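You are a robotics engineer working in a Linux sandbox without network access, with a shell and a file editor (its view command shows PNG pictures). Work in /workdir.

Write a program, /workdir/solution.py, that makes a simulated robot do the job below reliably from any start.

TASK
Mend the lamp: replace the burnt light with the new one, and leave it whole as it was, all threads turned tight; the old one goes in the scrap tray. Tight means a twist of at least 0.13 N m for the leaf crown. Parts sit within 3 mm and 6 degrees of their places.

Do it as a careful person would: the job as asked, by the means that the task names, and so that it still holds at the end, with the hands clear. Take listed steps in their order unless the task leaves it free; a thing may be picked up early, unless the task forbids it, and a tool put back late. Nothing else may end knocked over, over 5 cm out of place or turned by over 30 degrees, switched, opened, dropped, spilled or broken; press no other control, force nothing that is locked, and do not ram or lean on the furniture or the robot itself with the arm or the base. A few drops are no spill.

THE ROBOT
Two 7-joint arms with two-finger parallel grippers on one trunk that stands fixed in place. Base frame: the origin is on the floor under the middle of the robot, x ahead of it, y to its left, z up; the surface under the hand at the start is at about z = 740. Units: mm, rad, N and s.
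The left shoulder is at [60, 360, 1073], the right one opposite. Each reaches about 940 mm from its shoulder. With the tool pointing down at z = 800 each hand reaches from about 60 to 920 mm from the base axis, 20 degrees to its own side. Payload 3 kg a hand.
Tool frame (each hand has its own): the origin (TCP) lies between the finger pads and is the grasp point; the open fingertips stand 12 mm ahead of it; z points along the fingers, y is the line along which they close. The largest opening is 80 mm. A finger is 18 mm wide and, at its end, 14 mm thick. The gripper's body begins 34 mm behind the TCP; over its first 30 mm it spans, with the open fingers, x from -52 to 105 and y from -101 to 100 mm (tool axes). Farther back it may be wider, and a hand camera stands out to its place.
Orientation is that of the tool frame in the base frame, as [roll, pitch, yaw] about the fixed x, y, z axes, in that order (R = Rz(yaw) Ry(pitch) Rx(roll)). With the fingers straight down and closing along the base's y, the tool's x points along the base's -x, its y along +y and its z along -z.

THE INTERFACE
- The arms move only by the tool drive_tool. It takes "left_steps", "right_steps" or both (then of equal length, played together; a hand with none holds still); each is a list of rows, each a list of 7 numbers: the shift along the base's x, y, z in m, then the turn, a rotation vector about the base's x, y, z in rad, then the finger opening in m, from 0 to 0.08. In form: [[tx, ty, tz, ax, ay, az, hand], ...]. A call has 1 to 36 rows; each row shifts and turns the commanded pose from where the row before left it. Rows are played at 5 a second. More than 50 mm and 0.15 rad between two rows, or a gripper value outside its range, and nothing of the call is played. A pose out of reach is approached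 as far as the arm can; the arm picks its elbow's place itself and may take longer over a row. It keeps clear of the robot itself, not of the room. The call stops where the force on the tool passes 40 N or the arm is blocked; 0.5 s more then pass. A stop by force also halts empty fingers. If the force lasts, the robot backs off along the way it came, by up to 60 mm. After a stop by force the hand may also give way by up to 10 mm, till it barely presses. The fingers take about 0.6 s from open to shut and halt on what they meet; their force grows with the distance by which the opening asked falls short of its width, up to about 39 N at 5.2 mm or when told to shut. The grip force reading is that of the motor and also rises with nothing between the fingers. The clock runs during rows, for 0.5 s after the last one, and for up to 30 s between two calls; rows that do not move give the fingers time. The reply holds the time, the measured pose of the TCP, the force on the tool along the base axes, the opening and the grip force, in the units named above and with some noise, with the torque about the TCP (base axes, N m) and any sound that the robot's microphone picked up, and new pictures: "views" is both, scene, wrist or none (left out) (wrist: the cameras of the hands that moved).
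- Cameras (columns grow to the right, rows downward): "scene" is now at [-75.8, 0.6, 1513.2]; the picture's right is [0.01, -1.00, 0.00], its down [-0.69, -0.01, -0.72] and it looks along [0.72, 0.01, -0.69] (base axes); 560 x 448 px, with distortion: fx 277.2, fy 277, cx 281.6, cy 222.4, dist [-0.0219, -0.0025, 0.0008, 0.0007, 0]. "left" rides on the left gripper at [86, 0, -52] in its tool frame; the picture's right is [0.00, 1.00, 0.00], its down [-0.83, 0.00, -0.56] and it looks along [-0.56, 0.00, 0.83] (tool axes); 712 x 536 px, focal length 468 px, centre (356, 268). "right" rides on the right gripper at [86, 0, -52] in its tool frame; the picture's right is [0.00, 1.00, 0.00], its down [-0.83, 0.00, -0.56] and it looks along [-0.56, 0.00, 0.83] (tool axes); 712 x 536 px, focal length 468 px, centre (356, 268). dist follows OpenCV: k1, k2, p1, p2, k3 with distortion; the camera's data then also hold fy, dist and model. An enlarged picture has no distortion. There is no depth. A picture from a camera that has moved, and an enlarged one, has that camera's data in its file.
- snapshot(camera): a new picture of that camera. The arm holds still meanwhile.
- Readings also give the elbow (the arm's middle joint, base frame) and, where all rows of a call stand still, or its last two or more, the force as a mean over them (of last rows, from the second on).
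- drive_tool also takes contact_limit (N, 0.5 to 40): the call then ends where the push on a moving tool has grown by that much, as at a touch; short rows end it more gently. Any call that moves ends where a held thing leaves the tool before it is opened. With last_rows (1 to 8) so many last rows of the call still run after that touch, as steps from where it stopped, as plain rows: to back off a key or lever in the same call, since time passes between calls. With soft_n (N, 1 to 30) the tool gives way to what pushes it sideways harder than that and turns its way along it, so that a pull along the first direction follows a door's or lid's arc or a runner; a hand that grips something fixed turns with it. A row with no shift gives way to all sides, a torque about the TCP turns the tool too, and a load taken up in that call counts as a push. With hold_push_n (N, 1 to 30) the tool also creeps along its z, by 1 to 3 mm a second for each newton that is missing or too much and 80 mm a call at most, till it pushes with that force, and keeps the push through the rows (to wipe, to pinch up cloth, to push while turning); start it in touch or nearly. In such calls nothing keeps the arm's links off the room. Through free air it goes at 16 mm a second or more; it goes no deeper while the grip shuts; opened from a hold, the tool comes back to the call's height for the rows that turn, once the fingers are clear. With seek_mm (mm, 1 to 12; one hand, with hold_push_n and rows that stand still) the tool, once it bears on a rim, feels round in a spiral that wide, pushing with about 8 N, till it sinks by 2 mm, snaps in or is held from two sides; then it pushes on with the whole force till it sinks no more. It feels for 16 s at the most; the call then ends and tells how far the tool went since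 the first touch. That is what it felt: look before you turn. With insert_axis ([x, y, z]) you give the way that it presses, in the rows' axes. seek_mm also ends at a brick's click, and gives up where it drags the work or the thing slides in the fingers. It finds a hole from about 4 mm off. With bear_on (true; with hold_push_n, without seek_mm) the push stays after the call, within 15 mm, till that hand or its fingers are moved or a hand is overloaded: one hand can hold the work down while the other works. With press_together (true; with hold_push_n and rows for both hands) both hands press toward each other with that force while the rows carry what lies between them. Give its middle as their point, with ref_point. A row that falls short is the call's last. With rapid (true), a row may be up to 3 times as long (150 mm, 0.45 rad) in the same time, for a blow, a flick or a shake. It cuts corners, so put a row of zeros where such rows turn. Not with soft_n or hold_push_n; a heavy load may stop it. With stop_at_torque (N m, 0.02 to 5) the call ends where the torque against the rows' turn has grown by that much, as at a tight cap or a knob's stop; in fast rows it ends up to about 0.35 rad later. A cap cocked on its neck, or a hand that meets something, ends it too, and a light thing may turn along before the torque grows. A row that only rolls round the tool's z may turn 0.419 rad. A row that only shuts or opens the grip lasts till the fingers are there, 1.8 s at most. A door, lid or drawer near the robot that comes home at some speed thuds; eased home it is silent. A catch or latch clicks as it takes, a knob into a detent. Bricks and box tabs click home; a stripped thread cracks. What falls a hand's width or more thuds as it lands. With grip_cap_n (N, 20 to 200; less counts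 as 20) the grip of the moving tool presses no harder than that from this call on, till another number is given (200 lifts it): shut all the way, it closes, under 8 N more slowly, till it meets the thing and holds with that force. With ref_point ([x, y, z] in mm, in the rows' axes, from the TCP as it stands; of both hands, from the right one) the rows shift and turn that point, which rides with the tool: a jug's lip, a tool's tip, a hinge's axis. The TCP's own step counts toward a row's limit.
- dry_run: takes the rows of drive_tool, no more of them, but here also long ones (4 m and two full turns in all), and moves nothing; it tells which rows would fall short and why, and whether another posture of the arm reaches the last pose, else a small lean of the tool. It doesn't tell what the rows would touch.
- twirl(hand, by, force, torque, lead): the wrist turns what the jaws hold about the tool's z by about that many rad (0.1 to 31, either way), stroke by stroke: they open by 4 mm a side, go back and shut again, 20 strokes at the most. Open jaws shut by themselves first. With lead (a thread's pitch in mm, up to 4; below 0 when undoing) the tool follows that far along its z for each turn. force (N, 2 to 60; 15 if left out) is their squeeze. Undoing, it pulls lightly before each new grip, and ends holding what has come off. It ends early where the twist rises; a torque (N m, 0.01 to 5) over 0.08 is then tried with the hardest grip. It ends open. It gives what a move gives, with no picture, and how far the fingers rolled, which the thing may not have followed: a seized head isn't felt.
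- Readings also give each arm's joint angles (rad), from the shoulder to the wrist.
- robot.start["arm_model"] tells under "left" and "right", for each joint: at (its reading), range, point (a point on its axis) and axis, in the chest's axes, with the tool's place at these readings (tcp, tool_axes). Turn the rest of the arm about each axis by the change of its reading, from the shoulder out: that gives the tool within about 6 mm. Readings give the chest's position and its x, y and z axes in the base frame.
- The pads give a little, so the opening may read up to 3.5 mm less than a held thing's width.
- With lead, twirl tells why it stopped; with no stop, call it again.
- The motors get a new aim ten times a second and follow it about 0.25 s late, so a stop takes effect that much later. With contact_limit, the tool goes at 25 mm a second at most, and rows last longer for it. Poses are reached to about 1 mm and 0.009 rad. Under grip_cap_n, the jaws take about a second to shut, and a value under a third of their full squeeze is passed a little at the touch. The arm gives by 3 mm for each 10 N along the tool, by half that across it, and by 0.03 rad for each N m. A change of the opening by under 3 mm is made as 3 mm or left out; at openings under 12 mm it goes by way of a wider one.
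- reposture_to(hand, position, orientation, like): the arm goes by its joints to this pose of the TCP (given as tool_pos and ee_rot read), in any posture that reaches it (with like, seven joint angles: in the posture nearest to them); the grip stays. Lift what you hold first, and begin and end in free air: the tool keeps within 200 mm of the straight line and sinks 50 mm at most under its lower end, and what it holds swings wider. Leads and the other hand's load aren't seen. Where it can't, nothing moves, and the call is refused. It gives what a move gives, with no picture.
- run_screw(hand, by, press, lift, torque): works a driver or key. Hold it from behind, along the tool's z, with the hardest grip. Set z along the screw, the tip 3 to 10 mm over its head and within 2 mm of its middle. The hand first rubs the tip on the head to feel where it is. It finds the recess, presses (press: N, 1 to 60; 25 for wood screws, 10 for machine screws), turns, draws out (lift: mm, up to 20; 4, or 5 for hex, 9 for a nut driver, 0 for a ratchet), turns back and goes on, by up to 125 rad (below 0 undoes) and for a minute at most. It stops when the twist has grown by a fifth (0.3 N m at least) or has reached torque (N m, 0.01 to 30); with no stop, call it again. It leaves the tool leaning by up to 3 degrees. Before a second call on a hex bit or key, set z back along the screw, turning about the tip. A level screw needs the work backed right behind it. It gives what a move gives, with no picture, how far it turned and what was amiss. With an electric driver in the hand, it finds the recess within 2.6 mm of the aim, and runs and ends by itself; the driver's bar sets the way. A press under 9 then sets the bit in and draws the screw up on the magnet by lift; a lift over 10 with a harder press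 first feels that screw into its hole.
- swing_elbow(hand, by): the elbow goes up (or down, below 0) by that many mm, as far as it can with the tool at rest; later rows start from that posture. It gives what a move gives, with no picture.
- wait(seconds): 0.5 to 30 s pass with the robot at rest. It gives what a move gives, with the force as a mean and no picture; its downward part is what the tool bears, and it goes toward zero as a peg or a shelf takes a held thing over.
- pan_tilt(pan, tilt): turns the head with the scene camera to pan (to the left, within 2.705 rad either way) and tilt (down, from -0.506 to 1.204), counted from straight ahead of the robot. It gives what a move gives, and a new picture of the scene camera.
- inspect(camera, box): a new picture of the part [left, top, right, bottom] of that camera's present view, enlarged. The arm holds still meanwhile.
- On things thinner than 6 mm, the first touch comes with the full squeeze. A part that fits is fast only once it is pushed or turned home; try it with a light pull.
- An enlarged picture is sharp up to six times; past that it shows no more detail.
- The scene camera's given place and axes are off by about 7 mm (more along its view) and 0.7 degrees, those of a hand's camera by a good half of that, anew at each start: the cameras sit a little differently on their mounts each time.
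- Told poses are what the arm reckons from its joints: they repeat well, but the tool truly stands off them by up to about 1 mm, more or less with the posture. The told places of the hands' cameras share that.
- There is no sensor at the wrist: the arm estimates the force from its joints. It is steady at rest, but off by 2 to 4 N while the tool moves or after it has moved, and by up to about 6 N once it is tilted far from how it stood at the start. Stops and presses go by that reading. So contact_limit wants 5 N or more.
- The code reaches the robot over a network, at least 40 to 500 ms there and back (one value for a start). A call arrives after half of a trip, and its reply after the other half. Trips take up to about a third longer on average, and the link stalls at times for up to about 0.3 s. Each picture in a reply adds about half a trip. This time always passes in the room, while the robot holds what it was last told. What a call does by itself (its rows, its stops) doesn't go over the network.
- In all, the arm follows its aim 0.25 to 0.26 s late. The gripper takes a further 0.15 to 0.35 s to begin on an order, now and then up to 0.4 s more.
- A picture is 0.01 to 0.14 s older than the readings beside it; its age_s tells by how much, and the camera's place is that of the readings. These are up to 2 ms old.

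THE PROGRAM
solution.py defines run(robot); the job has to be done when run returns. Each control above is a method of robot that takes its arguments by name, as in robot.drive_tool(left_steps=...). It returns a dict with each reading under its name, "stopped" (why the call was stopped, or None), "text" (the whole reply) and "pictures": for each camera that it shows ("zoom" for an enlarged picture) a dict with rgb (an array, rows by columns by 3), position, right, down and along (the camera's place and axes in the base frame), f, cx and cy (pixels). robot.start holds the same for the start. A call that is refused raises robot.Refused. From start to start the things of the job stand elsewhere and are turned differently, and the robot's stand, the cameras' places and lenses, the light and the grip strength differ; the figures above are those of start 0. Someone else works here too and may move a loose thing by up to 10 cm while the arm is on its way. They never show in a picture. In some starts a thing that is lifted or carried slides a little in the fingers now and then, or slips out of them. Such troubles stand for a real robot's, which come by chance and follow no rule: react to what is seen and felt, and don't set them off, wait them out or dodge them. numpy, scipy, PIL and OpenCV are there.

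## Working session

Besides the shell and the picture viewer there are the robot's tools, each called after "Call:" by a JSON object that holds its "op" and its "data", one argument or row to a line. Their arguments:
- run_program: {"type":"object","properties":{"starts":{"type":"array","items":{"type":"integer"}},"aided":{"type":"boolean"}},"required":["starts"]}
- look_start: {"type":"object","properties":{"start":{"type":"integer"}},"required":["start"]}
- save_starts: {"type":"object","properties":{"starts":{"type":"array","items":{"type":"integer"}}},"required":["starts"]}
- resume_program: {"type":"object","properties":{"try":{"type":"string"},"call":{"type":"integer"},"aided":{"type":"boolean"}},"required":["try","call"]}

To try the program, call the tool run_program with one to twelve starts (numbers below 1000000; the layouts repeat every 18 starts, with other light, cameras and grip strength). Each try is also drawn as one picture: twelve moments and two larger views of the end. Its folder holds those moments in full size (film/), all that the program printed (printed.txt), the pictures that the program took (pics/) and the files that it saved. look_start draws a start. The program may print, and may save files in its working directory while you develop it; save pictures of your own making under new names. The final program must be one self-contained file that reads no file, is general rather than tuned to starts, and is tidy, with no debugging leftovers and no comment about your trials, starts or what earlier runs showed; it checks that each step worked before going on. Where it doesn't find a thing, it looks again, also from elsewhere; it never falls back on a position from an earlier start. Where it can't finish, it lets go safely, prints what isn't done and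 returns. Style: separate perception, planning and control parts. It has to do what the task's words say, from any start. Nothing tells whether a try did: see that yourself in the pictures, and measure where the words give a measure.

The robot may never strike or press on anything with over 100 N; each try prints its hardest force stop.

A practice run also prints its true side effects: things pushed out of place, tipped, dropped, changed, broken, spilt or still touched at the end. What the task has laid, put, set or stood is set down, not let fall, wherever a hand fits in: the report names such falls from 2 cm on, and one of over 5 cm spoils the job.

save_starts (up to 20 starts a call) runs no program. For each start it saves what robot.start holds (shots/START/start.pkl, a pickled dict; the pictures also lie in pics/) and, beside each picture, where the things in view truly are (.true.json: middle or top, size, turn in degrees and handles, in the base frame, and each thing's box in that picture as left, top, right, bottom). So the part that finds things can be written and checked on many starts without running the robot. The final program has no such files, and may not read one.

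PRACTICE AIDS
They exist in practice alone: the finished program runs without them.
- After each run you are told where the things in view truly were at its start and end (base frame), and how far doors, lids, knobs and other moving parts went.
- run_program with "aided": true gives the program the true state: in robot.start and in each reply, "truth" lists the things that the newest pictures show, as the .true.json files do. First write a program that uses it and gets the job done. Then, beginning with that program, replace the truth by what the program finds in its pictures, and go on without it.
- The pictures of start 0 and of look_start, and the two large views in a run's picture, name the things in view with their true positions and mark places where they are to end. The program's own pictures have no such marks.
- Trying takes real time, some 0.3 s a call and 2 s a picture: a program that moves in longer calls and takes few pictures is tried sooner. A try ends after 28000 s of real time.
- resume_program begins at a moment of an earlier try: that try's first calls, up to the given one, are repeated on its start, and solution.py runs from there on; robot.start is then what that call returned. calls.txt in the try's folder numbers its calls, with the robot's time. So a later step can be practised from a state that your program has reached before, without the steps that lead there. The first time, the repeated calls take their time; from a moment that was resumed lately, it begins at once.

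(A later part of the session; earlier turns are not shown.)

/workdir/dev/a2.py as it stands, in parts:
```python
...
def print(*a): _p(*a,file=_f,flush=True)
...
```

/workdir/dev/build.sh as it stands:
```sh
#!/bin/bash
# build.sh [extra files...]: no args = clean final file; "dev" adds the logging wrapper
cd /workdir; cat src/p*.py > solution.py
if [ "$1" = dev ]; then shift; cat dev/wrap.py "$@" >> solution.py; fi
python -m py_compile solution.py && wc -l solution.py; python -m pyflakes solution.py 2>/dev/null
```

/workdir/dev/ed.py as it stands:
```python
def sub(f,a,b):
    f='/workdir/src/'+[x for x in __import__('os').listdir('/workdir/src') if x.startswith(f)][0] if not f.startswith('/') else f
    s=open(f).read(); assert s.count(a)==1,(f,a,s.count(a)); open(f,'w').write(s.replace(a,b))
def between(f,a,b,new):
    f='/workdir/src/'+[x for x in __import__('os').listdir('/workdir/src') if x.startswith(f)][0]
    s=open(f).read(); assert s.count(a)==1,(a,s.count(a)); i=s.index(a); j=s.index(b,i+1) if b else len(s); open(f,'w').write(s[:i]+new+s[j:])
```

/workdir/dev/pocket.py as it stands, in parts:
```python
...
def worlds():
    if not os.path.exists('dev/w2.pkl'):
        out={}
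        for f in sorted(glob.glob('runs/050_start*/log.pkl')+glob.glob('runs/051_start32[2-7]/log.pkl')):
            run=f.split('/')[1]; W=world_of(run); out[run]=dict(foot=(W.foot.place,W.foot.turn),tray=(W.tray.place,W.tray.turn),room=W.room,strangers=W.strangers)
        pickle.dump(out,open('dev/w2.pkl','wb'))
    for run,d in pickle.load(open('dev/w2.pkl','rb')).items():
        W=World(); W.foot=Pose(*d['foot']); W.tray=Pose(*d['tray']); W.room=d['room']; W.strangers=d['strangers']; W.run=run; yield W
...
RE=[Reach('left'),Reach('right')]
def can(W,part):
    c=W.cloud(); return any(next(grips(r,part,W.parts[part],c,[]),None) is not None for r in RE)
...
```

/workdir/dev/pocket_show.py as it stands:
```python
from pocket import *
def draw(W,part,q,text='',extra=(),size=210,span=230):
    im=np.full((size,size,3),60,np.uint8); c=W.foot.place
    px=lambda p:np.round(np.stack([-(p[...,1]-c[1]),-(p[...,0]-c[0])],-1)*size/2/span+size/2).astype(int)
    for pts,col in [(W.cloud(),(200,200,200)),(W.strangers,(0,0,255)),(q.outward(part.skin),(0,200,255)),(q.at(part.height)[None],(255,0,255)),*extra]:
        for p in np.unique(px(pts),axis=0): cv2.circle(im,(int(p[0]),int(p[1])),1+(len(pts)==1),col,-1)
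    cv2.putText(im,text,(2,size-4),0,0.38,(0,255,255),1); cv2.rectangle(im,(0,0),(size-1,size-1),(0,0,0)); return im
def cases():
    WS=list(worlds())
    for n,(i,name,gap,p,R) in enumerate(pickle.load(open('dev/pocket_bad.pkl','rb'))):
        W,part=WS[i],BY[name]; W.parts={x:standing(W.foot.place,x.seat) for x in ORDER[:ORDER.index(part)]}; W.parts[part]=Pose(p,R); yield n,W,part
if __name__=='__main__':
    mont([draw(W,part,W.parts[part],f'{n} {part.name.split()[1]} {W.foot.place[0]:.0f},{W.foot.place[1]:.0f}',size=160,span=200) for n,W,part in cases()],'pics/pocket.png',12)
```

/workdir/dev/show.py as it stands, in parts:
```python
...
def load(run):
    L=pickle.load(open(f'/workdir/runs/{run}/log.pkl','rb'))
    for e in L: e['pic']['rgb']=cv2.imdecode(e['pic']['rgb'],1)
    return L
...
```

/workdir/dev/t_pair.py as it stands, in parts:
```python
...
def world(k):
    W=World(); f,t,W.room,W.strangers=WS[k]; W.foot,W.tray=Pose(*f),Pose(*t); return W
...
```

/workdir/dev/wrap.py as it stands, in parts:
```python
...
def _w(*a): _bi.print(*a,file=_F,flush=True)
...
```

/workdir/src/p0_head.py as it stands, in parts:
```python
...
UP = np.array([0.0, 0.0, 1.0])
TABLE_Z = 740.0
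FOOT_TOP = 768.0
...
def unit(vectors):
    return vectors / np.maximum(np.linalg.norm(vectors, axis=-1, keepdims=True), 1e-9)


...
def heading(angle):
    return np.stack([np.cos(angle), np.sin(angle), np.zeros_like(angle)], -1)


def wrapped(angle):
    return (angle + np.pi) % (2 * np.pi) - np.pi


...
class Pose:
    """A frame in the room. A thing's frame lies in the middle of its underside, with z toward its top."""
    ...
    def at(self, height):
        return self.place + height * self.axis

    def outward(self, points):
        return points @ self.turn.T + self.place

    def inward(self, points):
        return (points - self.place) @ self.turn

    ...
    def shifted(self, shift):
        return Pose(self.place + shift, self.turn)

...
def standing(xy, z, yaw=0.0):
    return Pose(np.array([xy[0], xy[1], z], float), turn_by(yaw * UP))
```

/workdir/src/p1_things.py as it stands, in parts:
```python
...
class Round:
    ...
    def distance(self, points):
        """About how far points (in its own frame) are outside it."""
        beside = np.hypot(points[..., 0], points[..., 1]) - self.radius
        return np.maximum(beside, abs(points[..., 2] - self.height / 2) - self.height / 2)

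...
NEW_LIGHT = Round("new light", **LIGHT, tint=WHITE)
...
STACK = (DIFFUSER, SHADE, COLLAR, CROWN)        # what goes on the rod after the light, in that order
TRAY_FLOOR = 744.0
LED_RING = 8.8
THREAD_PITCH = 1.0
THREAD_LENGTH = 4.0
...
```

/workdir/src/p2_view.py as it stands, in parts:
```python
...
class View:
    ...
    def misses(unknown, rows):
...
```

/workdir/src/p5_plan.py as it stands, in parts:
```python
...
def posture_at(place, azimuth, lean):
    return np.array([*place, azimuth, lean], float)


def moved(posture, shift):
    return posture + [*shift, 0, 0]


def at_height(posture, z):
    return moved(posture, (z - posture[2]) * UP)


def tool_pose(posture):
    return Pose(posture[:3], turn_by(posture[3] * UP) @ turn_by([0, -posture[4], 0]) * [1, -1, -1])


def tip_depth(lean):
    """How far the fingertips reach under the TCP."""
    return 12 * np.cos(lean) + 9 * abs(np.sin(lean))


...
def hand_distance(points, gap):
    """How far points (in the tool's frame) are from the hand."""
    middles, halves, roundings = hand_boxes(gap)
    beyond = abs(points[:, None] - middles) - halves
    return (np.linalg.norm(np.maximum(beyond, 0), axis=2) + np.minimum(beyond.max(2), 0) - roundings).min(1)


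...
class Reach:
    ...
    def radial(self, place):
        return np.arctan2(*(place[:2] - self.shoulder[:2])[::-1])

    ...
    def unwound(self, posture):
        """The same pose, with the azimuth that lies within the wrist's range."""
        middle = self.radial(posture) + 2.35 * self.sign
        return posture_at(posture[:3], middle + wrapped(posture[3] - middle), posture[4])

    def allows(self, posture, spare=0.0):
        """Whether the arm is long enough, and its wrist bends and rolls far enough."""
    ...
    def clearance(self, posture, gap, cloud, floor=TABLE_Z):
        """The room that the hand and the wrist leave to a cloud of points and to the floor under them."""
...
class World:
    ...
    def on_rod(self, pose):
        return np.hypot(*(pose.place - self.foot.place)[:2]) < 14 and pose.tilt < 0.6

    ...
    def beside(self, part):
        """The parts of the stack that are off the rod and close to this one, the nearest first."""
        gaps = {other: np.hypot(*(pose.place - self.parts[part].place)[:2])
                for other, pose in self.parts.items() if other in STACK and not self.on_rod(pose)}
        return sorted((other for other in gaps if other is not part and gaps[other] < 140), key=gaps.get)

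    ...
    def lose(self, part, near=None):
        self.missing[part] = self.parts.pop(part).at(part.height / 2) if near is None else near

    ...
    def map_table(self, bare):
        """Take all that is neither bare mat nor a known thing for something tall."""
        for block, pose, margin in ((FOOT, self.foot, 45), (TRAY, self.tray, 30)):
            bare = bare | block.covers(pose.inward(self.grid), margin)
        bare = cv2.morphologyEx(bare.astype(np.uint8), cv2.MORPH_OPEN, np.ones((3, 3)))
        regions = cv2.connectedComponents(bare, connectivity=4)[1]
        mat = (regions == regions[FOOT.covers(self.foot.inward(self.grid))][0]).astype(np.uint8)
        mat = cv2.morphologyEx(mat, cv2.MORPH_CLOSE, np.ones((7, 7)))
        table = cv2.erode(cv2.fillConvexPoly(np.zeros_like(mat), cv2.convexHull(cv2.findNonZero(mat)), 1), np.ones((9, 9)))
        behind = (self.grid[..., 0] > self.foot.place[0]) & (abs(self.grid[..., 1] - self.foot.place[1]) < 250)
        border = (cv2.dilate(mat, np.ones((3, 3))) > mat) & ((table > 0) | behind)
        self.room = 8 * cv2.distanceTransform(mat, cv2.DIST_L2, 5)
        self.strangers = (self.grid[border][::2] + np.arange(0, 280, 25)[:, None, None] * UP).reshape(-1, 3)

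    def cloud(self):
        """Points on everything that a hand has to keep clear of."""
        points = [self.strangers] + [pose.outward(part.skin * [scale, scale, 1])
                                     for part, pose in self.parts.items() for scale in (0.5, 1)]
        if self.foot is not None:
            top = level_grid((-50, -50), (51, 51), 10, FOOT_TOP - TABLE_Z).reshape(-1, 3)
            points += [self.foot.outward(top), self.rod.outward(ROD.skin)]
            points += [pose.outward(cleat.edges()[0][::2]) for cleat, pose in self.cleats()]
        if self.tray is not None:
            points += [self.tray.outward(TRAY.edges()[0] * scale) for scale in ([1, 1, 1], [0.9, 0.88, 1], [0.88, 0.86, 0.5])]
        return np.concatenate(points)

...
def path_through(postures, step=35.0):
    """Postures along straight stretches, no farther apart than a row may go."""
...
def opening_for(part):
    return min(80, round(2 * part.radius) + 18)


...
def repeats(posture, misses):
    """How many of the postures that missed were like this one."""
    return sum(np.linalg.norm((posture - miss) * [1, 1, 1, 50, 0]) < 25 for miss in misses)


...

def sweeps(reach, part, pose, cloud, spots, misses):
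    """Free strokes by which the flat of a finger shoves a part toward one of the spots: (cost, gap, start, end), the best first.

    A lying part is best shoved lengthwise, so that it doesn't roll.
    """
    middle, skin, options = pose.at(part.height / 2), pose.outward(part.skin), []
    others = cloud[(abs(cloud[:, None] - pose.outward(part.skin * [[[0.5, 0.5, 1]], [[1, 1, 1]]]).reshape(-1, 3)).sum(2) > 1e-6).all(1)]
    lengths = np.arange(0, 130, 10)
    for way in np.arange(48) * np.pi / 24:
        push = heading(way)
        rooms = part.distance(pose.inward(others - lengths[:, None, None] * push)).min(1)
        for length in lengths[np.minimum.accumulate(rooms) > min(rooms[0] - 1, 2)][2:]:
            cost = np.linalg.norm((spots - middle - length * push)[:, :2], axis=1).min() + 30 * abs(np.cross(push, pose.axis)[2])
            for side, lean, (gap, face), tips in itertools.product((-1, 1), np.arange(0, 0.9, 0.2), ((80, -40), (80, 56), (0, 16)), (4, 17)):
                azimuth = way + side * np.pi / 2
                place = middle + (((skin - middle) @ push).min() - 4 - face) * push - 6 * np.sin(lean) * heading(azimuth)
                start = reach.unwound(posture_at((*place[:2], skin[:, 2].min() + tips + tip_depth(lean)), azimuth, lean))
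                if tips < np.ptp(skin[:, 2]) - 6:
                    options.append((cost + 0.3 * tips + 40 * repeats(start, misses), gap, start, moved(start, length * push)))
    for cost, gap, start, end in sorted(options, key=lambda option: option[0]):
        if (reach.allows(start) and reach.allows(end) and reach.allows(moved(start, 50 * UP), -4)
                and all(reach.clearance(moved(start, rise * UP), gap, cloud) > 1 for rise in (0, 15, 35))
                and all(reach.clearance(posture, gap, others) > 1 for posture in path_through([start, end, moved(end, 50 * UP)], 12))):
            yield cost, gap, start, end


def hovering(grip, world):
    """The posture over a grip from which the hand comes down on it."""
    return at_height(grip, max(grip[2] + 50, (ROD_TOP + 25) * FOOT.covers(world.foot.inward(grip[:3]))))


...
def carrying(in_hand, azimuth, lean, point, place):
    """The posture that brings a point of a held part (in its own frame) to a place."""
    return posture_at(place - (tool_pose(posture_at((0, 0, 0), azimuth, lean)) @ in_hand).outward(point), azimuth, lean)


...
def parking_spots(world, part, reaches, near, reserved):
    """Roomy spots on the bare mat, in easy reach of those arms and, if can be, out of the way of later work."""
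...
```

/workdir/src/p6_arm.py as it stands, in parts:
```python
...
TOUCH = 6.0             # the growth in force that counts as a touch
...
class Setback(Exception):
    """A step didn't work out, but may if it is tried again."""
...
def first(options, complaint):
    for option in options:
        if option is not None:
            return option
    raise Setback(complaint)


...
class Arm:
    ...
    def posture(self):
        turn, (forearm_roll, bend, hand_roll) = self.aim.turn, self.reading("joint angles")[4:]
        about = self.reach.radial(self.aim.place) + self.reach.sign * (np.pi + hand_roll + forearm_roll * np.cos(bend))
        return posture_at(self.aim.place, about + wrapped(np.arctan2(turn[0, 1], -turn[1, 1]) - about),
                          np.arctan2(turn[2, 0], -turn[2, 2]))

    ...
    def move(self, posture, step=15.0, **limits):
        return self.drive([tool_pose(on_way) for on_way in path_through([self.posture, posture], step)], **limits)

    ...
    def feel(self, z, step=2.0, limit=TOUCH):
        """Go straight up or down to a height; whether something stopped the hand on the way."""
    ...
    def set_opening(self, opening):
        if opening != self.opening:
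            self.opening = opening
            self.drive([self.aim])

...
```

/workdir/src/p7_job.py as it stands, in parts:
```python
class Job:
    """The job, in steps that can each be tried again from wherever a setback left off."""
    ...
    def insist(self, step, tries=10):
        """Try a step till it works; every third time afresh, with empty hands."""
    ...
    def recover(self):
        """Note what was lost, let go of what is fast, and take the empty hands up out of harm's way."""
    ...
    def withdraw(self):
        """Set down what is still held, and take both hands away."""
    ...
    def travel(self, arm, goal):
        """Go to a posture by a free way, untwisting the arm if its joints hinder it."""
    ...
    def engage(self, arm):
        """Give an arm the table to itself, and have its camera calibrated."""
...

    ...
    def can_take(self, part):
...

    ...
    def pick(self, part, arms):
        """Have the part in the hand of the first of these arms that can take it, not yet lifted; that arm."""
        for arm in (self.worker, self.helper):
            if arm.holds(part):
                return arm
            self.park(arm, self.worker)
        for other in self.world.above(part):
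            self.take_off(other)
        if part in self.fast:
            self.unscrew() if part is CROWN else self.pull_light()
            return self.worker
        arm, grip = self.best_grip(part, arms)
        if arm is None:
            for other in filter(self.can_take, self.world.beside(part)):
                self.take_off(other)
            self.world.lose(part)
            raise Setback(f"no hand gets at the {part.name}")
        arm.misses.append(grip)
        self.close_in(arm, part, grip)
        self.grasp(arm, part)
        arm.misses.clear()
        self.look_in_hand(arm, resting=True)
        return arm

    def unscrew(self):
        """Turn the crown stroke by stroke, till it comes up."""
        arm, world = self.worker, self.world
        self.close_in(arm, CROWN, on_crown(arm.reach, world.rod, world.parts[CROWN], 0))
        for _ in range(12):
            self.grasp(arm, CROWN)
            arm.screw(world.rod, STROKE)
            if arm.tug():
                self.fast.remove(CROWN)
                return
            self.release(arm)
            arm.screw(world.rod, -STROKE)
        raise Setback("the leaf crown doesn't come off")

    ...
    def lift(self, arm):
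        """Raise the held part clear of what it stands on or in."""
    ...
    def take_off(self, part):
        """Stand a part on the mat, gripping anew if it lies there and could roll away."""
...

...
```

```bash
cd /workdir; cat > dev/e10.py <<'EOF'
from ed import *
sub('p5','''        """Take all that is neither bare mat nor a known thing for something tall."""''','''        """Take all that is neither bare mat nor a known thing for something tall; behind the lamp, for the leaning leaflet."""''')
sub('p5','''        self.strangers = (self.grid[border][::2] + np.arange(0, 280, 25)[:, None, None] * UP).reshape(-1, 3)
''','''        heights = np.arange(0, 280, 25)[:, None, None]
        leaning = np.maximum(heights - 50, 0) * behind[border][:, None] * [LEAFLET_SLOPE, 0, 0]
        self.strangers = (self.grid[border] + heights * UP + leaning)[:, ::2].reshape(-1, 3)
''')
sub('p1','''LED_RING = 8.8
''','''LEAFLET_SLOPE = 0.5     # how far the leaflet leans back, at least, for each mm of its height
LED_RING = 8.8
''')
sub('p5','''    def cloud(self):''','''    def cloud(self, without=None):''')
sub('p5','''                                     for part, pose in self.parts.items() for scale in (0.5, 1)]''','''                                     for part, pose in self.parts.items() if part is not without for scale in (0.5, 1)]''')
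between('p5','def sweeps(','def hovering(','''def shoves(part, spots, world):
    """The shifts by which a part can slide nearer to one of the spots, with their costs; if it lies, best lengthwise."""
    pose, others = world.parts[part], world.cloud(without=part)
    for way in heading(np.arange(48) * np.pi / 24):
        shifts = np.arange(0, 130, 10)[:, None, None] * way
        rooms = part.distance(pose.inward(others - shifts)).min(1)
        remains = np.linalg.norm((spots - pose.at(part.height / 2) - shifts)[..., :2], axis=2).min(1)
        useful = (np.minimum.accumulate(rooms) > min(rooms[0] - 1, 2)) & (remains < remains[0] - 10)
        yield from zip(remains[useful] + 30 * abs(np.cross(way, pose.axis)[2]), shifts[useful, 0])


def sweeps(reach, part, spots, world, misses):
    """Free strokes in which the flat of a finger shoves a part toward a spot, the best first: (cost, opening, start, end)."""
    pose, cloud, others, options = world.parts[part], world.cloud(), world.cloud(without=part), []
    middle, skin = pose.at(part.height / 2), pose.outward(part.skin)
    levels = skin[:, 2].min() + np.array([4, 17] if np.ptp(skin[:, 2]) > 23 else [4])
    flats = ((80, -40), (80, 56), (0, 16))      # an opening, and how far the flat is then ahead of the TCP
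    for (cost, shift), side, lean, (opening, flat), tips in itertools.product(shoves(part, spots, world), (-1, 1),
                                                                              np.arange(0, 0.9, 0.2), flats, levels):
        way, azimuth = unit(shift), np.arctan2(shift[1], shift[0]) + side * np.pi / 2
        place = middle + (((skin - middle) @ way).min() - 4 - flat) * way - 6 * np.sin(lean) * heading(azimuth)
        start = reach.unwound(posture_at((*place[:2], tips + tip_depth(lean)), azimuth, lean))
        options.append((cost + 0.3 * tips + 40 * repeats(start, misses), opening, start, moved(start, shift)))
    for cost, opening, start, end in sorted(options, key=lambda option: option[0]):
        path = path_through([moved(start, 50 * UP), start, end, moved(end, 50 * UP)], 12)
        if (reach.allows(start) and reach.clearance(start, opening, cloud) > 1
                and all(reach.allows(posture, -4) and reach.clearance(posture, opening, others) > 1 for posture in path)):
            yield cost, opening, start, end


''')
EOF
cd dev; python e10.py; rm w2.pkl; python -c "
from pocket import *
list(worlds())"
cat > t_sweep.py <<'EOF'
from pocket_show import *
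k=int(sys.argv[1]); out=[]
for n,W,part in cases():
    if (n%4!=k if len(sys.argv)==2 else str(n) not in sys.argv[2:]): continue
    t0=time.time(); log=[]; ok=can(W,part); q0=W.parts[part]; trail=[]
    for it in range(5*(not ok)):
        q=W.parts[part]; spots=parking_spots(W,part,RE[:1],q.place,[])
        opts=[(o[0],i,*o[1:]) for i,r in enumerate(RE) for o in itertools.islice(sweeps(r,part,spots,W,[]),1)]
        if not opts: log.append('none'); break
        _,i,gap,s,e=min(opts,key=lambda o:o[0]); W.parts[part]=q.shifted((e-s)[:3]-4*unit((e-s)[:3])); log.append(f'{"LR"[i]} g{gap} l{s[4]:.1f} {(e-s)[:2].round()}')
        if can(W,part): ok=True; break
    print(n,part.name.split()[1],W.foot.place[:2].round(),(q0.at(part.height/2)-W.foot.place)[:2].round(),'OK' if ok else 'FAIL',log,f'{time.time()-t0:.0f}s',flush=True)
EOF
(timeout 520 python t_sweep.py 0 > /tmp/s0.txt 2>&1 & timeout 520 python t_sweep.py 2 > /tmp/s2.txt 2>&1; wait); sort -n /tmp/s0.txt /tmp/s2.txt | grep -v 'OK \[\]' | cut -c1-200;  cat /tmp/s0.txt /tmp/s2.txt | grep -c 'OK \[\]'
```

```text
0 shade [785. 159.] [95. 10.] OK ['L g80 l0.4 [ 5. 40.]', 'L g80 l0.4 [-46. 111.]'] 5s
2 shade [635.  10.] [ 69. -80.] OK ['R g80 l0.0 [58. 16.]'] 5s
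4 shade [786. 160.] [-16. -91.] OK ['L g80 l0.2 [-119.  -16.]'] 4s
8 shade [735.  60.] [112. -58.] FAIL ['L g80 l0.6 [-3. 20.]', 'none'] 4s
10 shade [685.  10.] [116.  21.] FAIL ['R g80 l0.8 [-13.  48.]', 'L g80 l0.4 [ 8. 59.]', 'none'] 29s
12 shade [785. 160.] [140. -21.] FAIL ['none'] 2s
14 shade [636. 159.] [ 89. -24.] OK ['L g80 l0.0 [  0. 120.]'] 9s
16 shade [785.   9.] [37. 89.] OK ['L g80 l0.2 [-67.  87.]'] 6s
18 shade [785.   9.] [59. 98.] OK ['L g80 l0.4 [-73.  95.]'] 4s
20 shade [785.   9.] [100.  -7.] FAIL ['none'] 2s
22 shade [785. 160.] [-99.   9.] OK ['L g80 l0.8 [-46. 111.]'] 5s
26 shade [735. 109.] [98. 95.] OK ['L g80 l0.4 [-16. 119.]', 'L g0 l0.8 [-60. 104.]'] 11s
28 shade [785. 159.] [114.  30.] FAIL ['none'] 3s
32 shade [785. 159.] [133. -69.] FAIL ['none'] 1s
36 diffuser [785.  59.] [ 32. -84.] FAIL ['none'] 3s
38 diffuser [735. 109.] [97.  4.] OK ['L g80 l0.4 [-16. 119.]', 'L g80 l0.2 [-60. 104.]'] 7s
40 diffuser [785.  59.] [ 79. 101.] OK ['L g80 l0.4 [-73.  95.]'] 3s
42 diffuser [735.  60.] [100.  91.] OK ['L g80 l0.6 [-73.  95.]'] 3s
44 diffuser [735. 109.] [ 61. -82.] OK ['R g80 l0.8 [-59.  -8.]', 'L g80 l0.4 [-120.    0.]'] 4s
48 diffuser [785.   9.] [ 86. -33.] OK ['R g80 l0.6 [ 0. 50.]', 'R g80 l0.6 [-4. 30.]', 'L g80 l0.4 [  0. 120.]'] 7s
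50 diffuser [736. 210.] [ 63. -82.] OK ['L g80 l0.2 [-43. -56.]'] 6s
54 diffuser [785.  59.] [81. 80.] OK ['L g80 l0.4 [-73.  95.]'] 3s
56 diffuser [685. 110.] [94. -5.] OK ['L g80 l0.2 [  0. 120.]'] 3s
58 diffuser [685. 110.] [95.  8.] OK ['L g80 l0.2 [-16. 119.]'] 2s
60 diffuser [785. 159.] [124. -81.] FAIL ['L g0 l0.8 [11. 28.]', 'none'] 6s
62 diffuser [735.  60.] [ 119. -104.] OK ['R g80 l0.6 [-16. 119.]', 'R g80 l0.6 [-13.  48.]', 'L g80 l0.6 [  0. 120.]'] 9s
66 crown [685.  10.] [ 11. -85.] OK ['L g80 l0.2 [-111.  -46.]'] 4s
68 crown [785. 160.] [43. 83.] OK ['L g80 l0.0 [-73.  95.]'] 4s
70 crown [786. 159.] [88. 58.] OK ['L g80 l0.2 [-60. 104.]'] 3s
74 crown [786. 160.] [-41. -89.] OK ['L g80 l0.4 [-106.   28.]'] 3s
76 crown [685.  10.] [105. -42.] OK ['R g80 l0.2 [-95. -73.]'] 3s
78 collar [785.  59.] [ 59. -79.] FAIL ['none'] 5s
84 collar [735.  60.] [ 83. -22.] OK ['L g80 l0.4 [ 4. 30.]', 'L g80 l0.4 [ 0. 20.]', 'L g80 l0.4 [ 3. 20.]', 'L g80 l0.4 [-16. 119.]'] 25s
86 collar [736. 210.] [83. 22.] FAIL ['none'] 6s
90 collar [785.   9.] [95.  2.] FAIL ['none'] 3s
92 collar [785. 160.] [75. 58.] OK ['L g80 l0.2 [-60. 104.]'] 4s
94 collar [785.  59.] [103. -16.] FAIL ['none'] 3s
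96 collar [686. 109.] [127. -53.] OK ['L g80 l0.6 [-13.  99.]'] 4s
100 light [786. 159.] [79. -1.] FAIL ['none'] 3s
104 light [786. 159.] [104. -16.] FAIL ['L g80 l0.6 [ 0. 20.]', 'none'] 5s
110 light [685. 110.] [77. -8.] OK ['L g80 l0.2 [  0. 120.]'] 3s
112 light [635.  10.] [ 80. -22.] OK ['L g80 l0.0 [ 16. 119.]'] 3s
114 light [685. 110.] [  2. -80.] OK ['L g80 l0.0 [-116.  -31.]'] 2s
116 light [785.   9.] [ 77. -62.] FAIL ['none'] 3s
118 light [785. 160.] [84. 42.] OK ['L g80 l0.2 [-73.  95.]'] 2s
120 light [785.  59.] [ 73. -88.] OK ['L g80 l0.6 [-30. -40.]'] 5s
15
```

```bash
cd /workdir; cat dev/r320.py | cut -c1-220; cat dev/mk_r320.py | cut -c1-260; cat dev/shade.py; cat dev/f.sh
```

```text
def _run(robot):
    import zlib
    S=_pickle.loads(zlib.decompress(b'x\x9c\xed\x9d\x0fp\\\xc5}\xc7\xcf\xf8\x0f8\xb6S\x08\x0c\xc6@A\x0cT\x16\xc51\x18i \x0e\x8au\xbeG\x14\x90,\xd9B\x1e.\xf61\xc8gY\'+\xb2,#\xc9!\xf6IB\x81b\xec"\xdb(R\x12\xec\x92I&4\x04R\
    robot.start["pictures"]={"left":None,"right":robot.snapshot(camera="right")["pictures"]["right"]}
    job=Job(robot); w=job.world; a=job.worker; a.opening=0; a.mount,a.balance=S["mount"],S["balance"]
    w.room,w.strangers,w.foot,w.tray=S["room"],S["strangers"],Pose(*S["foot"]),Pose(*S["tray"]); w.parts={BY[k]:Pose(*p) for k,p in S["parts"].items()}
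    job.fast={BURNT_LIGHT}; a.lost=(SHADE,a.tool.place); job.recover()
    job.insist(partial(job.take_off,SHADE),4); _bi.print("END",_TR["citrine shade"])
from lib import *
L=load('051_start327'); k=[i for i,e in enumerate(L) if 'seek' in e['tag'] and 'citrine shade' not in e['parts']][0]
print([(L[i]['call'],truth(L[i],'citrine shade') and truth(L[i],'citrine shade')['centre']) for i in range(k-1,k+4)])
run='050_start320'; L=load(run); W=world_of(run); e=[e for e in L if 'seek' in e['tag'] and 'citrine shade' not in e['parts']][0]
import zlib
st=zlib.compress(pickle.dumps(dict(room=W.room,strangers=W.strangers,**{k:e[k] for k in('mount','balance','parts','foot','tray')})))
open('dev/r320.py','w').write(f'''

def _run(robot):
    import zlib
    S=_pickle.loads(zlib.decompress({st!r})); BY={{s.name:s for s in (NEW_LIGHT,BURNT_LIGHT,*STACK)}}
    robot.start["pictures"]={{"left":None,"right":robot.snapshot(camera="right")["pictures"]["right"]}}
    job=Job(robot); w=job.world; a=job.worker; a.opening=0; a.mount,a.balance=S["mount"],S["balance"]
    w.room,w.strangers,w.foot,w.tray=S["room"],S["strangers"],Pose(*S["foot"]),Pose(*S["tray"]); w.parts={{BY[k]:Pose(*p) for k,p in S["parts"].items()}}
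    job.fast={{BURNT_LIGHT}}; a.lost=(SHADE,a.tool.place); job.recover()
    job.insist(partial(job.take_off,SHADE),4); _bi.print("END",_TR["citrine shade"])
''')


# ---- development only: practise turning the shade over, and finding its top after a fall ----
_S={}; _follow=Arm.follow; _take=Job.take_off
def _dropping(self,path):
    if _S['mode']=='drop' and self.holds(SHADE) and len(path)>4 and max(p[2] for p in path)>900 and _S['left']:
        _S['left']-=1
        k=int(_S['rng'].integers(2,len(path)-1)); load,self.load=self.load,None
        rows=self.rows([tool_pose(p) for p in path[:k+3]][:34])[self.side+'_steps']
        for r in rows[-3:]: r[6]=(2*load[0].radius+6)/1000
        self.link.call('drive_tool',**{self.side+'_steps':rows+[[0]*6+[rows[-1][6]]]*2}); self.aim=self.tool
        self.link.call('drive_tool',**{self.side+'_steps':[[0]*7]})
        self.lost=(load[0],self.tool.place)
        raise Setback(f'the DROP {load[0].name}')
    return _follow(self,path)
Arm.follow=_dropping
def _forgetting(self,part):
    _take(self,part)
    if _S['mode']=='flip' and part is SHADE and _S['left']:
        _S['left']=0; self.world.lose(part); self.recover(); self.locate(part)
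Job.take_off=_forgetting
_su=studs_upright
def studs_upright(pose,views):
    r=_su(pose,views)
    if len(views)>1: print('TILT',round(np.degrees(r.tilt)),'true',_TR['citrine shade']['tilt'])
    return r
_run2=run
def run(robot):
    global STUDS
    _S['rng']=np.random.default_rng(int(robot.start['pictures']['left']['rgb'].sum())); _S['mode']=_S['rng'].choice(['flip','drop']); _S['left']=2
    if _S['mode']=='flip': STUDS=tuple(r[::-1] for r in STUDS[::-1])
    _bi.print(_S['mode'],end=': '); _run2(robot); _bi.print('END tilt',_TR['citrine shade']['tilt'])
#!/bin/bash
# f.sh run pattern before after [width] [max]: compact log excerpt (J=1 keeps joints)
echo "== $1"; grep -m${6:-1} -B$3 -A$4 -- "$2" /workdir/runs/$1/log.txt | grep -v "${SKIP:-views_of>travel\|views_of>look}" | sed -E 's/, /,/g; s/^ *//; s/ e \[[^]]*\]//; s/ Mz [-0-9.]*//; s/stops so far: [^|]*//; s/stopped in row/row/; s/ \((left|right) hand\)//; s/; the commanded[^Q]*//; s/(left|right) hand out of reach,approached as far as the arm can: row[ 0-9,]*/SHORT/; s/\(1 is at the shoulder\)//; s/another posture of the arm reaches the last pose/other posture/; s/(left|right) hand would fall short: row[ 0-9,]*//;'"$([ -z "$J" ] && echo 's/ Q \[.*//' || echo 's/(Q \[[^]]*\]).*/\1/')" | cut -c1-${5:-150}
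```

```bash
cd /workdir; cat > dev/e11.py <<'EOF'
from ed import *
between('p5','def shoves(','def hovering(','''def shoves(part, spots, world):
    """The ways in which a part can slide nearer to one of the spots, best lengthwise if it lies: (cost, way, length)."""
    pose, others, lengths = world.parts[part], world.cloud(without=part), np.arange(0, 130, 15)
    for way in np.arange(48) * np.pi / 24:
        shifts = lengths[:, None, None] * heading(way)
        rooms = part.distance(pose.inward(others - shifts)).min(1)
        remains = np.linalg.norm((spots - pose.at(part.height / 2) - shifts)[..., :2], axis=2).min(1)
        useful = (np.minimum.accumulate(rooms) > min(rooms[0] - 1, 2)) & (remains < remains[0] - 6)
        rolling = abs(heading(way + np.pi / 2) @ pose.axis)
        yield from zip(remains[useful] + 30 * rolling, itertools.repeat(way), lengths[useful])


def sweeps(reach, part, spots, world, misses):
    """Free strokes in which a finger shoves a part toward one of the spots, the best first: (cost, opening, start, end)."""
    @lru_cache(maxsize=None)
    def behind(way, turn, lean, opening, finger, tips):
        """The posture that puts the finger just behind the part; None if it isn't free."""
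        amid = reach.unwound(carrying(Pose(np.zeros(3)), way + turn, lean, np.array([0, finger, 6]), pose.at(part.height / 2)))
        amid, backs = at_height(amid, skin[:, 2].min() + tips + tip_depth(lean)), np.arange(12, 90, 3)[:, None] * heading(way)
        for start in filter(reach.allows, (moved(amid, -back) for back in backs)):
            if hand_distance(tool_pose(start).inward(skin), opening).min() > 3:
                free = all(reach.clearance(moved(start, rise * UP), opening, cloud) > 1 for rise in (0, 15, 35))
                return start if free else None

    pose, cloud, others = world.parts[part], world.cloud(), world.cloud(without=part)
    skin = pose.outward(part.skin)
    hands = [(turn, lean, opening, finger, tips) for turn in (np.pi / 2, -np.pi / 2, np.pi)
             for tips in (4, 17) if tips < np.ptp(skin[:, 2]) - 6
             for lean in (0, 0.2, 0.4, 0.6, 0.8, -0.3) for opening, finger in ((80, -47), (80, 47), (0, 0))]
    for (cost, way, length), hand in itertools.product(sorted(shoves(part, spots, world)), hands):
        start, opening = behind(way, *hand), hand[2]
        if start is not None and not repeats(start, misses):
            end = moved(start, (length + 4) * heading(way))
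            path = path_through([end, moved(end, 50 * UP), end, start, moved(start, 50 * UP)], 12)
            if all(reach.allows(posture, -4) and reach.clearance(posture, opening, others) > 1 for posture in path):
                yield cost, opening, start, end


''')
sub('p7','''            for other in filter(self.can_take, self.world.beside(part)):
                self.take_off(other)
            self.world.lose(part)
            raise Setback(f"no hand gets at the {part.name}")
''','''            try:
                self.make_room(part)
            finally:
                self.world.lose(part)
            raise Setback(f"no hand got at the {part.name}")
''')
sub('p7','''    def unscrew(self):''','''    def make_room(self, part):
        """Take away what stands close to a part that no hand gets at; if that isn't enough, sweep it toward open mat."""
        world = self.world
        for other in filter(self.can_take, world.beside(part)):
            self.take_off(other)
        if world.on_rod(world.parts[part]) or self.can_take(part):
            return
        spots = parking_spots(world, part, [self.worker.reach], world.parts[part].place, self.reserved)
        strokes = [(*stroke, arm) for arm in (self.worker, self.helper)
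                   for stroke in itertools.islice(sweeps(arm.reach, part, spots, world, arm.misses), 1)]
        _, opening, start, end, arm = first(sorted(strokes, key=lambda stroke: stroke[0]), f"no finger gets behind the {part.name}")
        arm.misses.append(start)
        self.engage(arm)
        arm.set_opening(opening)
        self.travel(arm, hovering(start, world))
        if not arm.feel(start[2], 5):
            arm.move(end, 5, contact_limit=1.5 * TOUCH)
            arm.move(moved(arm.posture, 3 * unit(start - end)[:3]))

    def unscrew(self):''')
EOF
cd dev; python e11.py
(timeout 560 python t_sweep.py 0 > /tmp/s0.txt 2>&1 & timeout 560 python t_sweep.py 2 > /tmp/s2.txt 2>&1; wait); sort -n /tmp/s0.txt /tmp/s2.txt | grep -v 'OK \[\]' | cut -c1-160;  cat /tmp/s0.txt /tmp/s2.txt | grep -c 'OK \[\]'
```

```text
0 shade [785. 159.] [95. 10.] OK ['L g80 l0.4 [ 6. 49.]'] 3s
2 shade [635.  10.] [ 69. -80.] OK ['L g80 l0.0 [98. 75.]'] 4s
4 shade [786. 160.] [-16. -91.] OK ['L g80 l0.4 [-124.    0.]'] 4s
8 shade [735.  60.] [112. -58.] FAIL ['R g80 l0.6 [-16. 123.]', 'L g80 l0.6 [-5. 18.]', 'L g0 l-0.3 [ 5. 18.]', 'none'] 20s
10 shade [685.  10.] [116.  21.] OK ['R g0 l0.4 [-32. 120.]', 'L g0 l0.4 [-62. 107.]'] 10s
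12 shade [785. 160.] [140. -21.] FAIL ['none'] 6s
14 shade [636. 159.] [ 89. -24.] OK ['L g80 l0.0 [  0. 124.]'] 5s
16 shade [785.   9.] [37. 89.] OK ['L g80 l0.4 [-123.   16.]'] 6s
18 shade [785.   9.] [59. 98.] OK ['L g80 l-0.3 [-62. 107.]'] 8s
20 shade [785.   9.] [100.  -7.] OK ['R g80 l0.6 [ 0. 49.]', 'L g80 l0.6 [ 28. 105.]', 'L g0 l0.8 [  0. 109.]', 'L g0 l0.8 [-28. 105.]'] 17s
22 shade [785. 160.] [-99.   9.] OK ['L g0 l0.0 [-32. 120.]'] 4s
26 shade [735. 109.] [98. 95.] OK ['L g0 l0.6 [-62. 107.]'] 5s
28 shade [785. 159.] [114.  30.] OK ['L g80 l0.4 [ 9. 33.]', 'L g0 l0.6 [-16. 123.]', 'L g80 l0.4 [-94. -54.]'] 17s
32 shade [785. 159.] [133. -69.] FAIL ['none'] 7s
36 diffuser [785.  59.] [ 32. -84.] OK ['R g80 l0.6 [-108.  -14.]'] 3s
38 diffuser [735. 109.] [97.  4.] OK ['L g80 l0.4 [-16. 123.]', 'L g80 l0.0 [-62. 107.]'] 6s
40 diffuser [785.  59.] [ 79. 101.] OK ['L g80 l-0.3 [-88.  88.]'] 4s
42 diffuser [735.  60.] [100.  91.] OK ['L g80 l0.6 [-75.  98.]'] 3s
44 diffuser [735. 109.] [ 61. -82.] OK ['L g80 l0.6 [-63.  -8.]', 'L g80 l0.2 [-124.    0.]'] 5s
48 diffuser [785.   9.] [ 86. -33.] OK ['R g80 l0.4 [ 0. 49.]', 'R g80 l0.6 [-4. 34.]', 'L g80 l0.4 [  0. 124.]'] 8s
50 diffuser [736. 210.] [ 63. -82.] OK ['L g80 l0.8 [-107.  -62.]'] 4s
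54 diffuser [785.  59.] [81. 80.] OK ['L g80 l0.4 [-75.  98.]'] 3s
56 diffuser [685. 110.] [94. -5.] OK ['L g80 l0.2 [  0. 124.]'] 3s
58 diffuser [685. 110.] [95.  8.] OK ['L g80 l0.2 [-16. 123.]'] 3s
60 diffuser [785. 159.] [124. -81.] FAIL ['L g0 l0.8 [ 7. 18.]', 'none'] 15s
62 diffuser [735.  60.] [ 119. -104.] OK ['R g80 l0.6 [-16. 123.]', 'L g80 l-0.3 [ 8. 63.]', 'L g80 l-0.3 [-32. 120.]'] 11s
66 crown [685.  10.] [ 11. -85.] OK ['L g80 l0.2 [-115.  -47.]'] 4s
68 crown [785. 160.] [43. 83.] OK ['L g80 l0.0 [-75.  98.]'] 4s
70 crown [786. 159.] [88. 58.] OK ['L g80 l0.2 [-62. 107.]'] 3s
74 crown [786. 160.] [-41. -89.] OK ['L g80 l0.0 [-105.   28.]'] 3s
76 crown [685.  10.] [105. -42.] OK ['R g80 l0.2 [-98. -75.]'] 3s
78 collar [785.  59.] [ 59. -79.] OK ['R g80 l0.6 [-76. -20.]'] 5s
84 collar [735.  60.] [ 83. -22.] OK ['L g80 l0.4 [ 0. 49.]', 'L g80 l-0.3 [ 16. 123.]'] 7s
86 collar [736. 210.] [83. 22.] OK ['L g80 l-0.3 [10. 78.]'] 6s
90 collar [785.   9.] [95.  2.] FAIL ['none'] 4s
92 collar [785. 160.] [75. 58.] OK ['L g80 l0.2 [-62. 107.]'] 3s
94 collar [785.  59.] [103. -16.] FAIL ['none'] 9s
96 collar [686. 109.] [127. -53.] OK ['L g80 l0.6 [-12.  93.]'] 7s
100 light [786. 159.] [79. -1.] FAIL ['none'] 3s
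104 light [786. 159.] [104. -16.] OK ['L g80 l-0.3 [ 7. 18.]'] 3s
110 light [685. 110.] [77. -8.] OK ['L g80 l0.0 [  0. 124.]'] 4s
112 light [635.  10.] [ 80. -22.] OK ['L g80 l0.0 [ 16. 123.]'] 2s
114 light [685. 110.] [  2. -80.] OK ['L g80 l0.0 [-120.  -32.]'] 2s
116 light [785.   9.] [ 77. -62.] FAIL ['R g80 l0.6 [-19.   0.]', 'R g80 l-0.3 [-12. -15.]', 'none'] 5s
118 light [785. 160.] [84. 42.] OK ['L g80 l0.2 [-62. 107.]'] 3s
120 light [785.  59.] [ 73. -88.] OK ['R g80 l0.6 [-124.    0.]'] 2s
15
```

```bash
cd /workdir; cat > dev/e12.py <<'EOF'
from ed import *
sub('p7','''            try:
                self.make_room(part)
            finally:
                self.world.lose(part)
''','''            for other in filter(self.can_take, self.world.beside(part)):
                self.take_off(other)
            if not self.can_take(part):
                try:
                    self.sweep(part)
                finally:
                    self.world.lose(part)
''')
between('p7','    def make_room(','    def unscrew(','''    def sweep(self, part):
        """Shove a part out of a tight place, toward open mat."""
        world = self.world
        spots = parking_spots(world, part, [self.worker.reach], world.parts[part].place, self.reserved)
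        strokes = {cost: (arm, *stroke) for arm in (self.helper, self.worker) if not world.on_rod(world.parts[part])
                   for cost, *stroke in itertools.islice(sweeps(arm.reach, part, spots, world, arm.misses), 1)}
        arm, opening, start, end = strokes[first(sorted(strokes), f"no finger gets behind the {part.name}")]
        arm.misses.append(start)
        self.engage(arm)
        arm.set_opening(opening)
        self.travel(arm, hovering(start, world))
        if not arm.feel(start[2], 5):
            arm.move(end, 5, contact_limit=1.5 * TOUCH)
            arm.move(moved(arm.posture, 3 * unit(start - end)[:3]))

''')
EOF
cat > dev/sw.py <<'EOF'


# ---- development only: lay parts beside the lamp, and practise sweeping them out ----
_FORCE=set(); _bg=Job.best_grip; _sw=Job.sweep; _sws=sweeps; _PL=[]
def _nogrip(self,part,arms):
    return (None,None) if part in _FORCE else _bg(self,part,arms)
Job.best_grip=_nogrip
def sweeps(reach,*a):
    for s in _sws(reach,*a):
        _PL.append((s[0],'LR'[reach.sign<0],*s[1:])); yield s
def _sweeping(self,part):
    forced=part in _FORCE; _FORCE.discard(part); _PL.clear(); p=self.world.parts[part]; c=np.array(_TR[part.name]['centre'])
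    try: _sw(self,part)
    finally:
        if _PL:
            _,s,o,a,b=min(_PL,key=lambda x:x[0]); d=(b-a)[:2]
            _S.append((part,c,f"{'f' if forced else 'REAL'} at {(c-self.world.foot.place)[:2].round().tolist()} t{np.degrees(p.tilt):.0f} {s} g{o} l{a[4]:.1f} turn{wrapped(a[3]-np.arctan2(d[1],d[0])):.0f} plan {d.round().tolist()}"))
Job.sweep=_sweeping
_S=[]; _loc=Job.locate
def _locating(self,part):
    _loc(self,part)
    while _S:
        q,c,t=_S.pop(); _w('SWEEP',q.name,t,'got',(_TR[q.name]['centre']-c).round().tolist(),'tilt',_TR[q.name]['tilt'])
Job.locate=_locating
def _run(robot):
    rng=np.random.default_rng(int(robot.start['pictures']['left']['rgb'].sum())); job=Job(robot); w=job.world; job.insist(job.survey)
    def lay(part):
        arm=job.pick(part,(job.worker,job.helper)); job.lift(arm)
        for _ in range(200):
            way=rng.normal(0,1.2); d=heading(way); spot=w.foot.place+d*rng.uniform(66,72)/abs(d).max()
            az=arm.reach.radial(spot)+rng.uniform(0,.5); lean=arm.posture[4]
            p=arm.reach.unwound(carrying(arm.load[1],az,lean,np.zeros(3),standing(spot,FOOT_TOP+rng.uniform(3,20)).place))
            if arm.reach.allows(p,5) and arm.reach.allows(moved(p,50*UP)) and all(arm.reach.clearance(moved(p,h*UP),opening_for(part),w.cloud())>3 for h in (0,25,50)): break
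        job.travel(arm,moved(p,50*UP)); arm.feel(p[2],5); arm.load=None; arm.set_opening(opening_for(part)); arm.lost=(part,standing(spot,TABLE_Z).place); job.recover(); _FORCE.add(part)
    chosen=[(NEW_LIGHT,*STACK)[i] for i in rng.choice(5,3,replace=False,p=[.15,.22,.28,.18,.17])]
    try:
        for part in (*STACK[::-1],NEW_LIGHT):
            if part in chosen:
                job.insist(partial(lay,part),3); chosen.remove(part)
            job.insist(partial(job.take_off,part))
            if not chosen: break
        print('ALL OK')
    except Setback: print('GAVE UP')
    job.withdraw()
EOF
cd dev; python e12.py; cd ..; dev/build.sh dev dev/sw.py; true
```

```text
2211 solution.py
```

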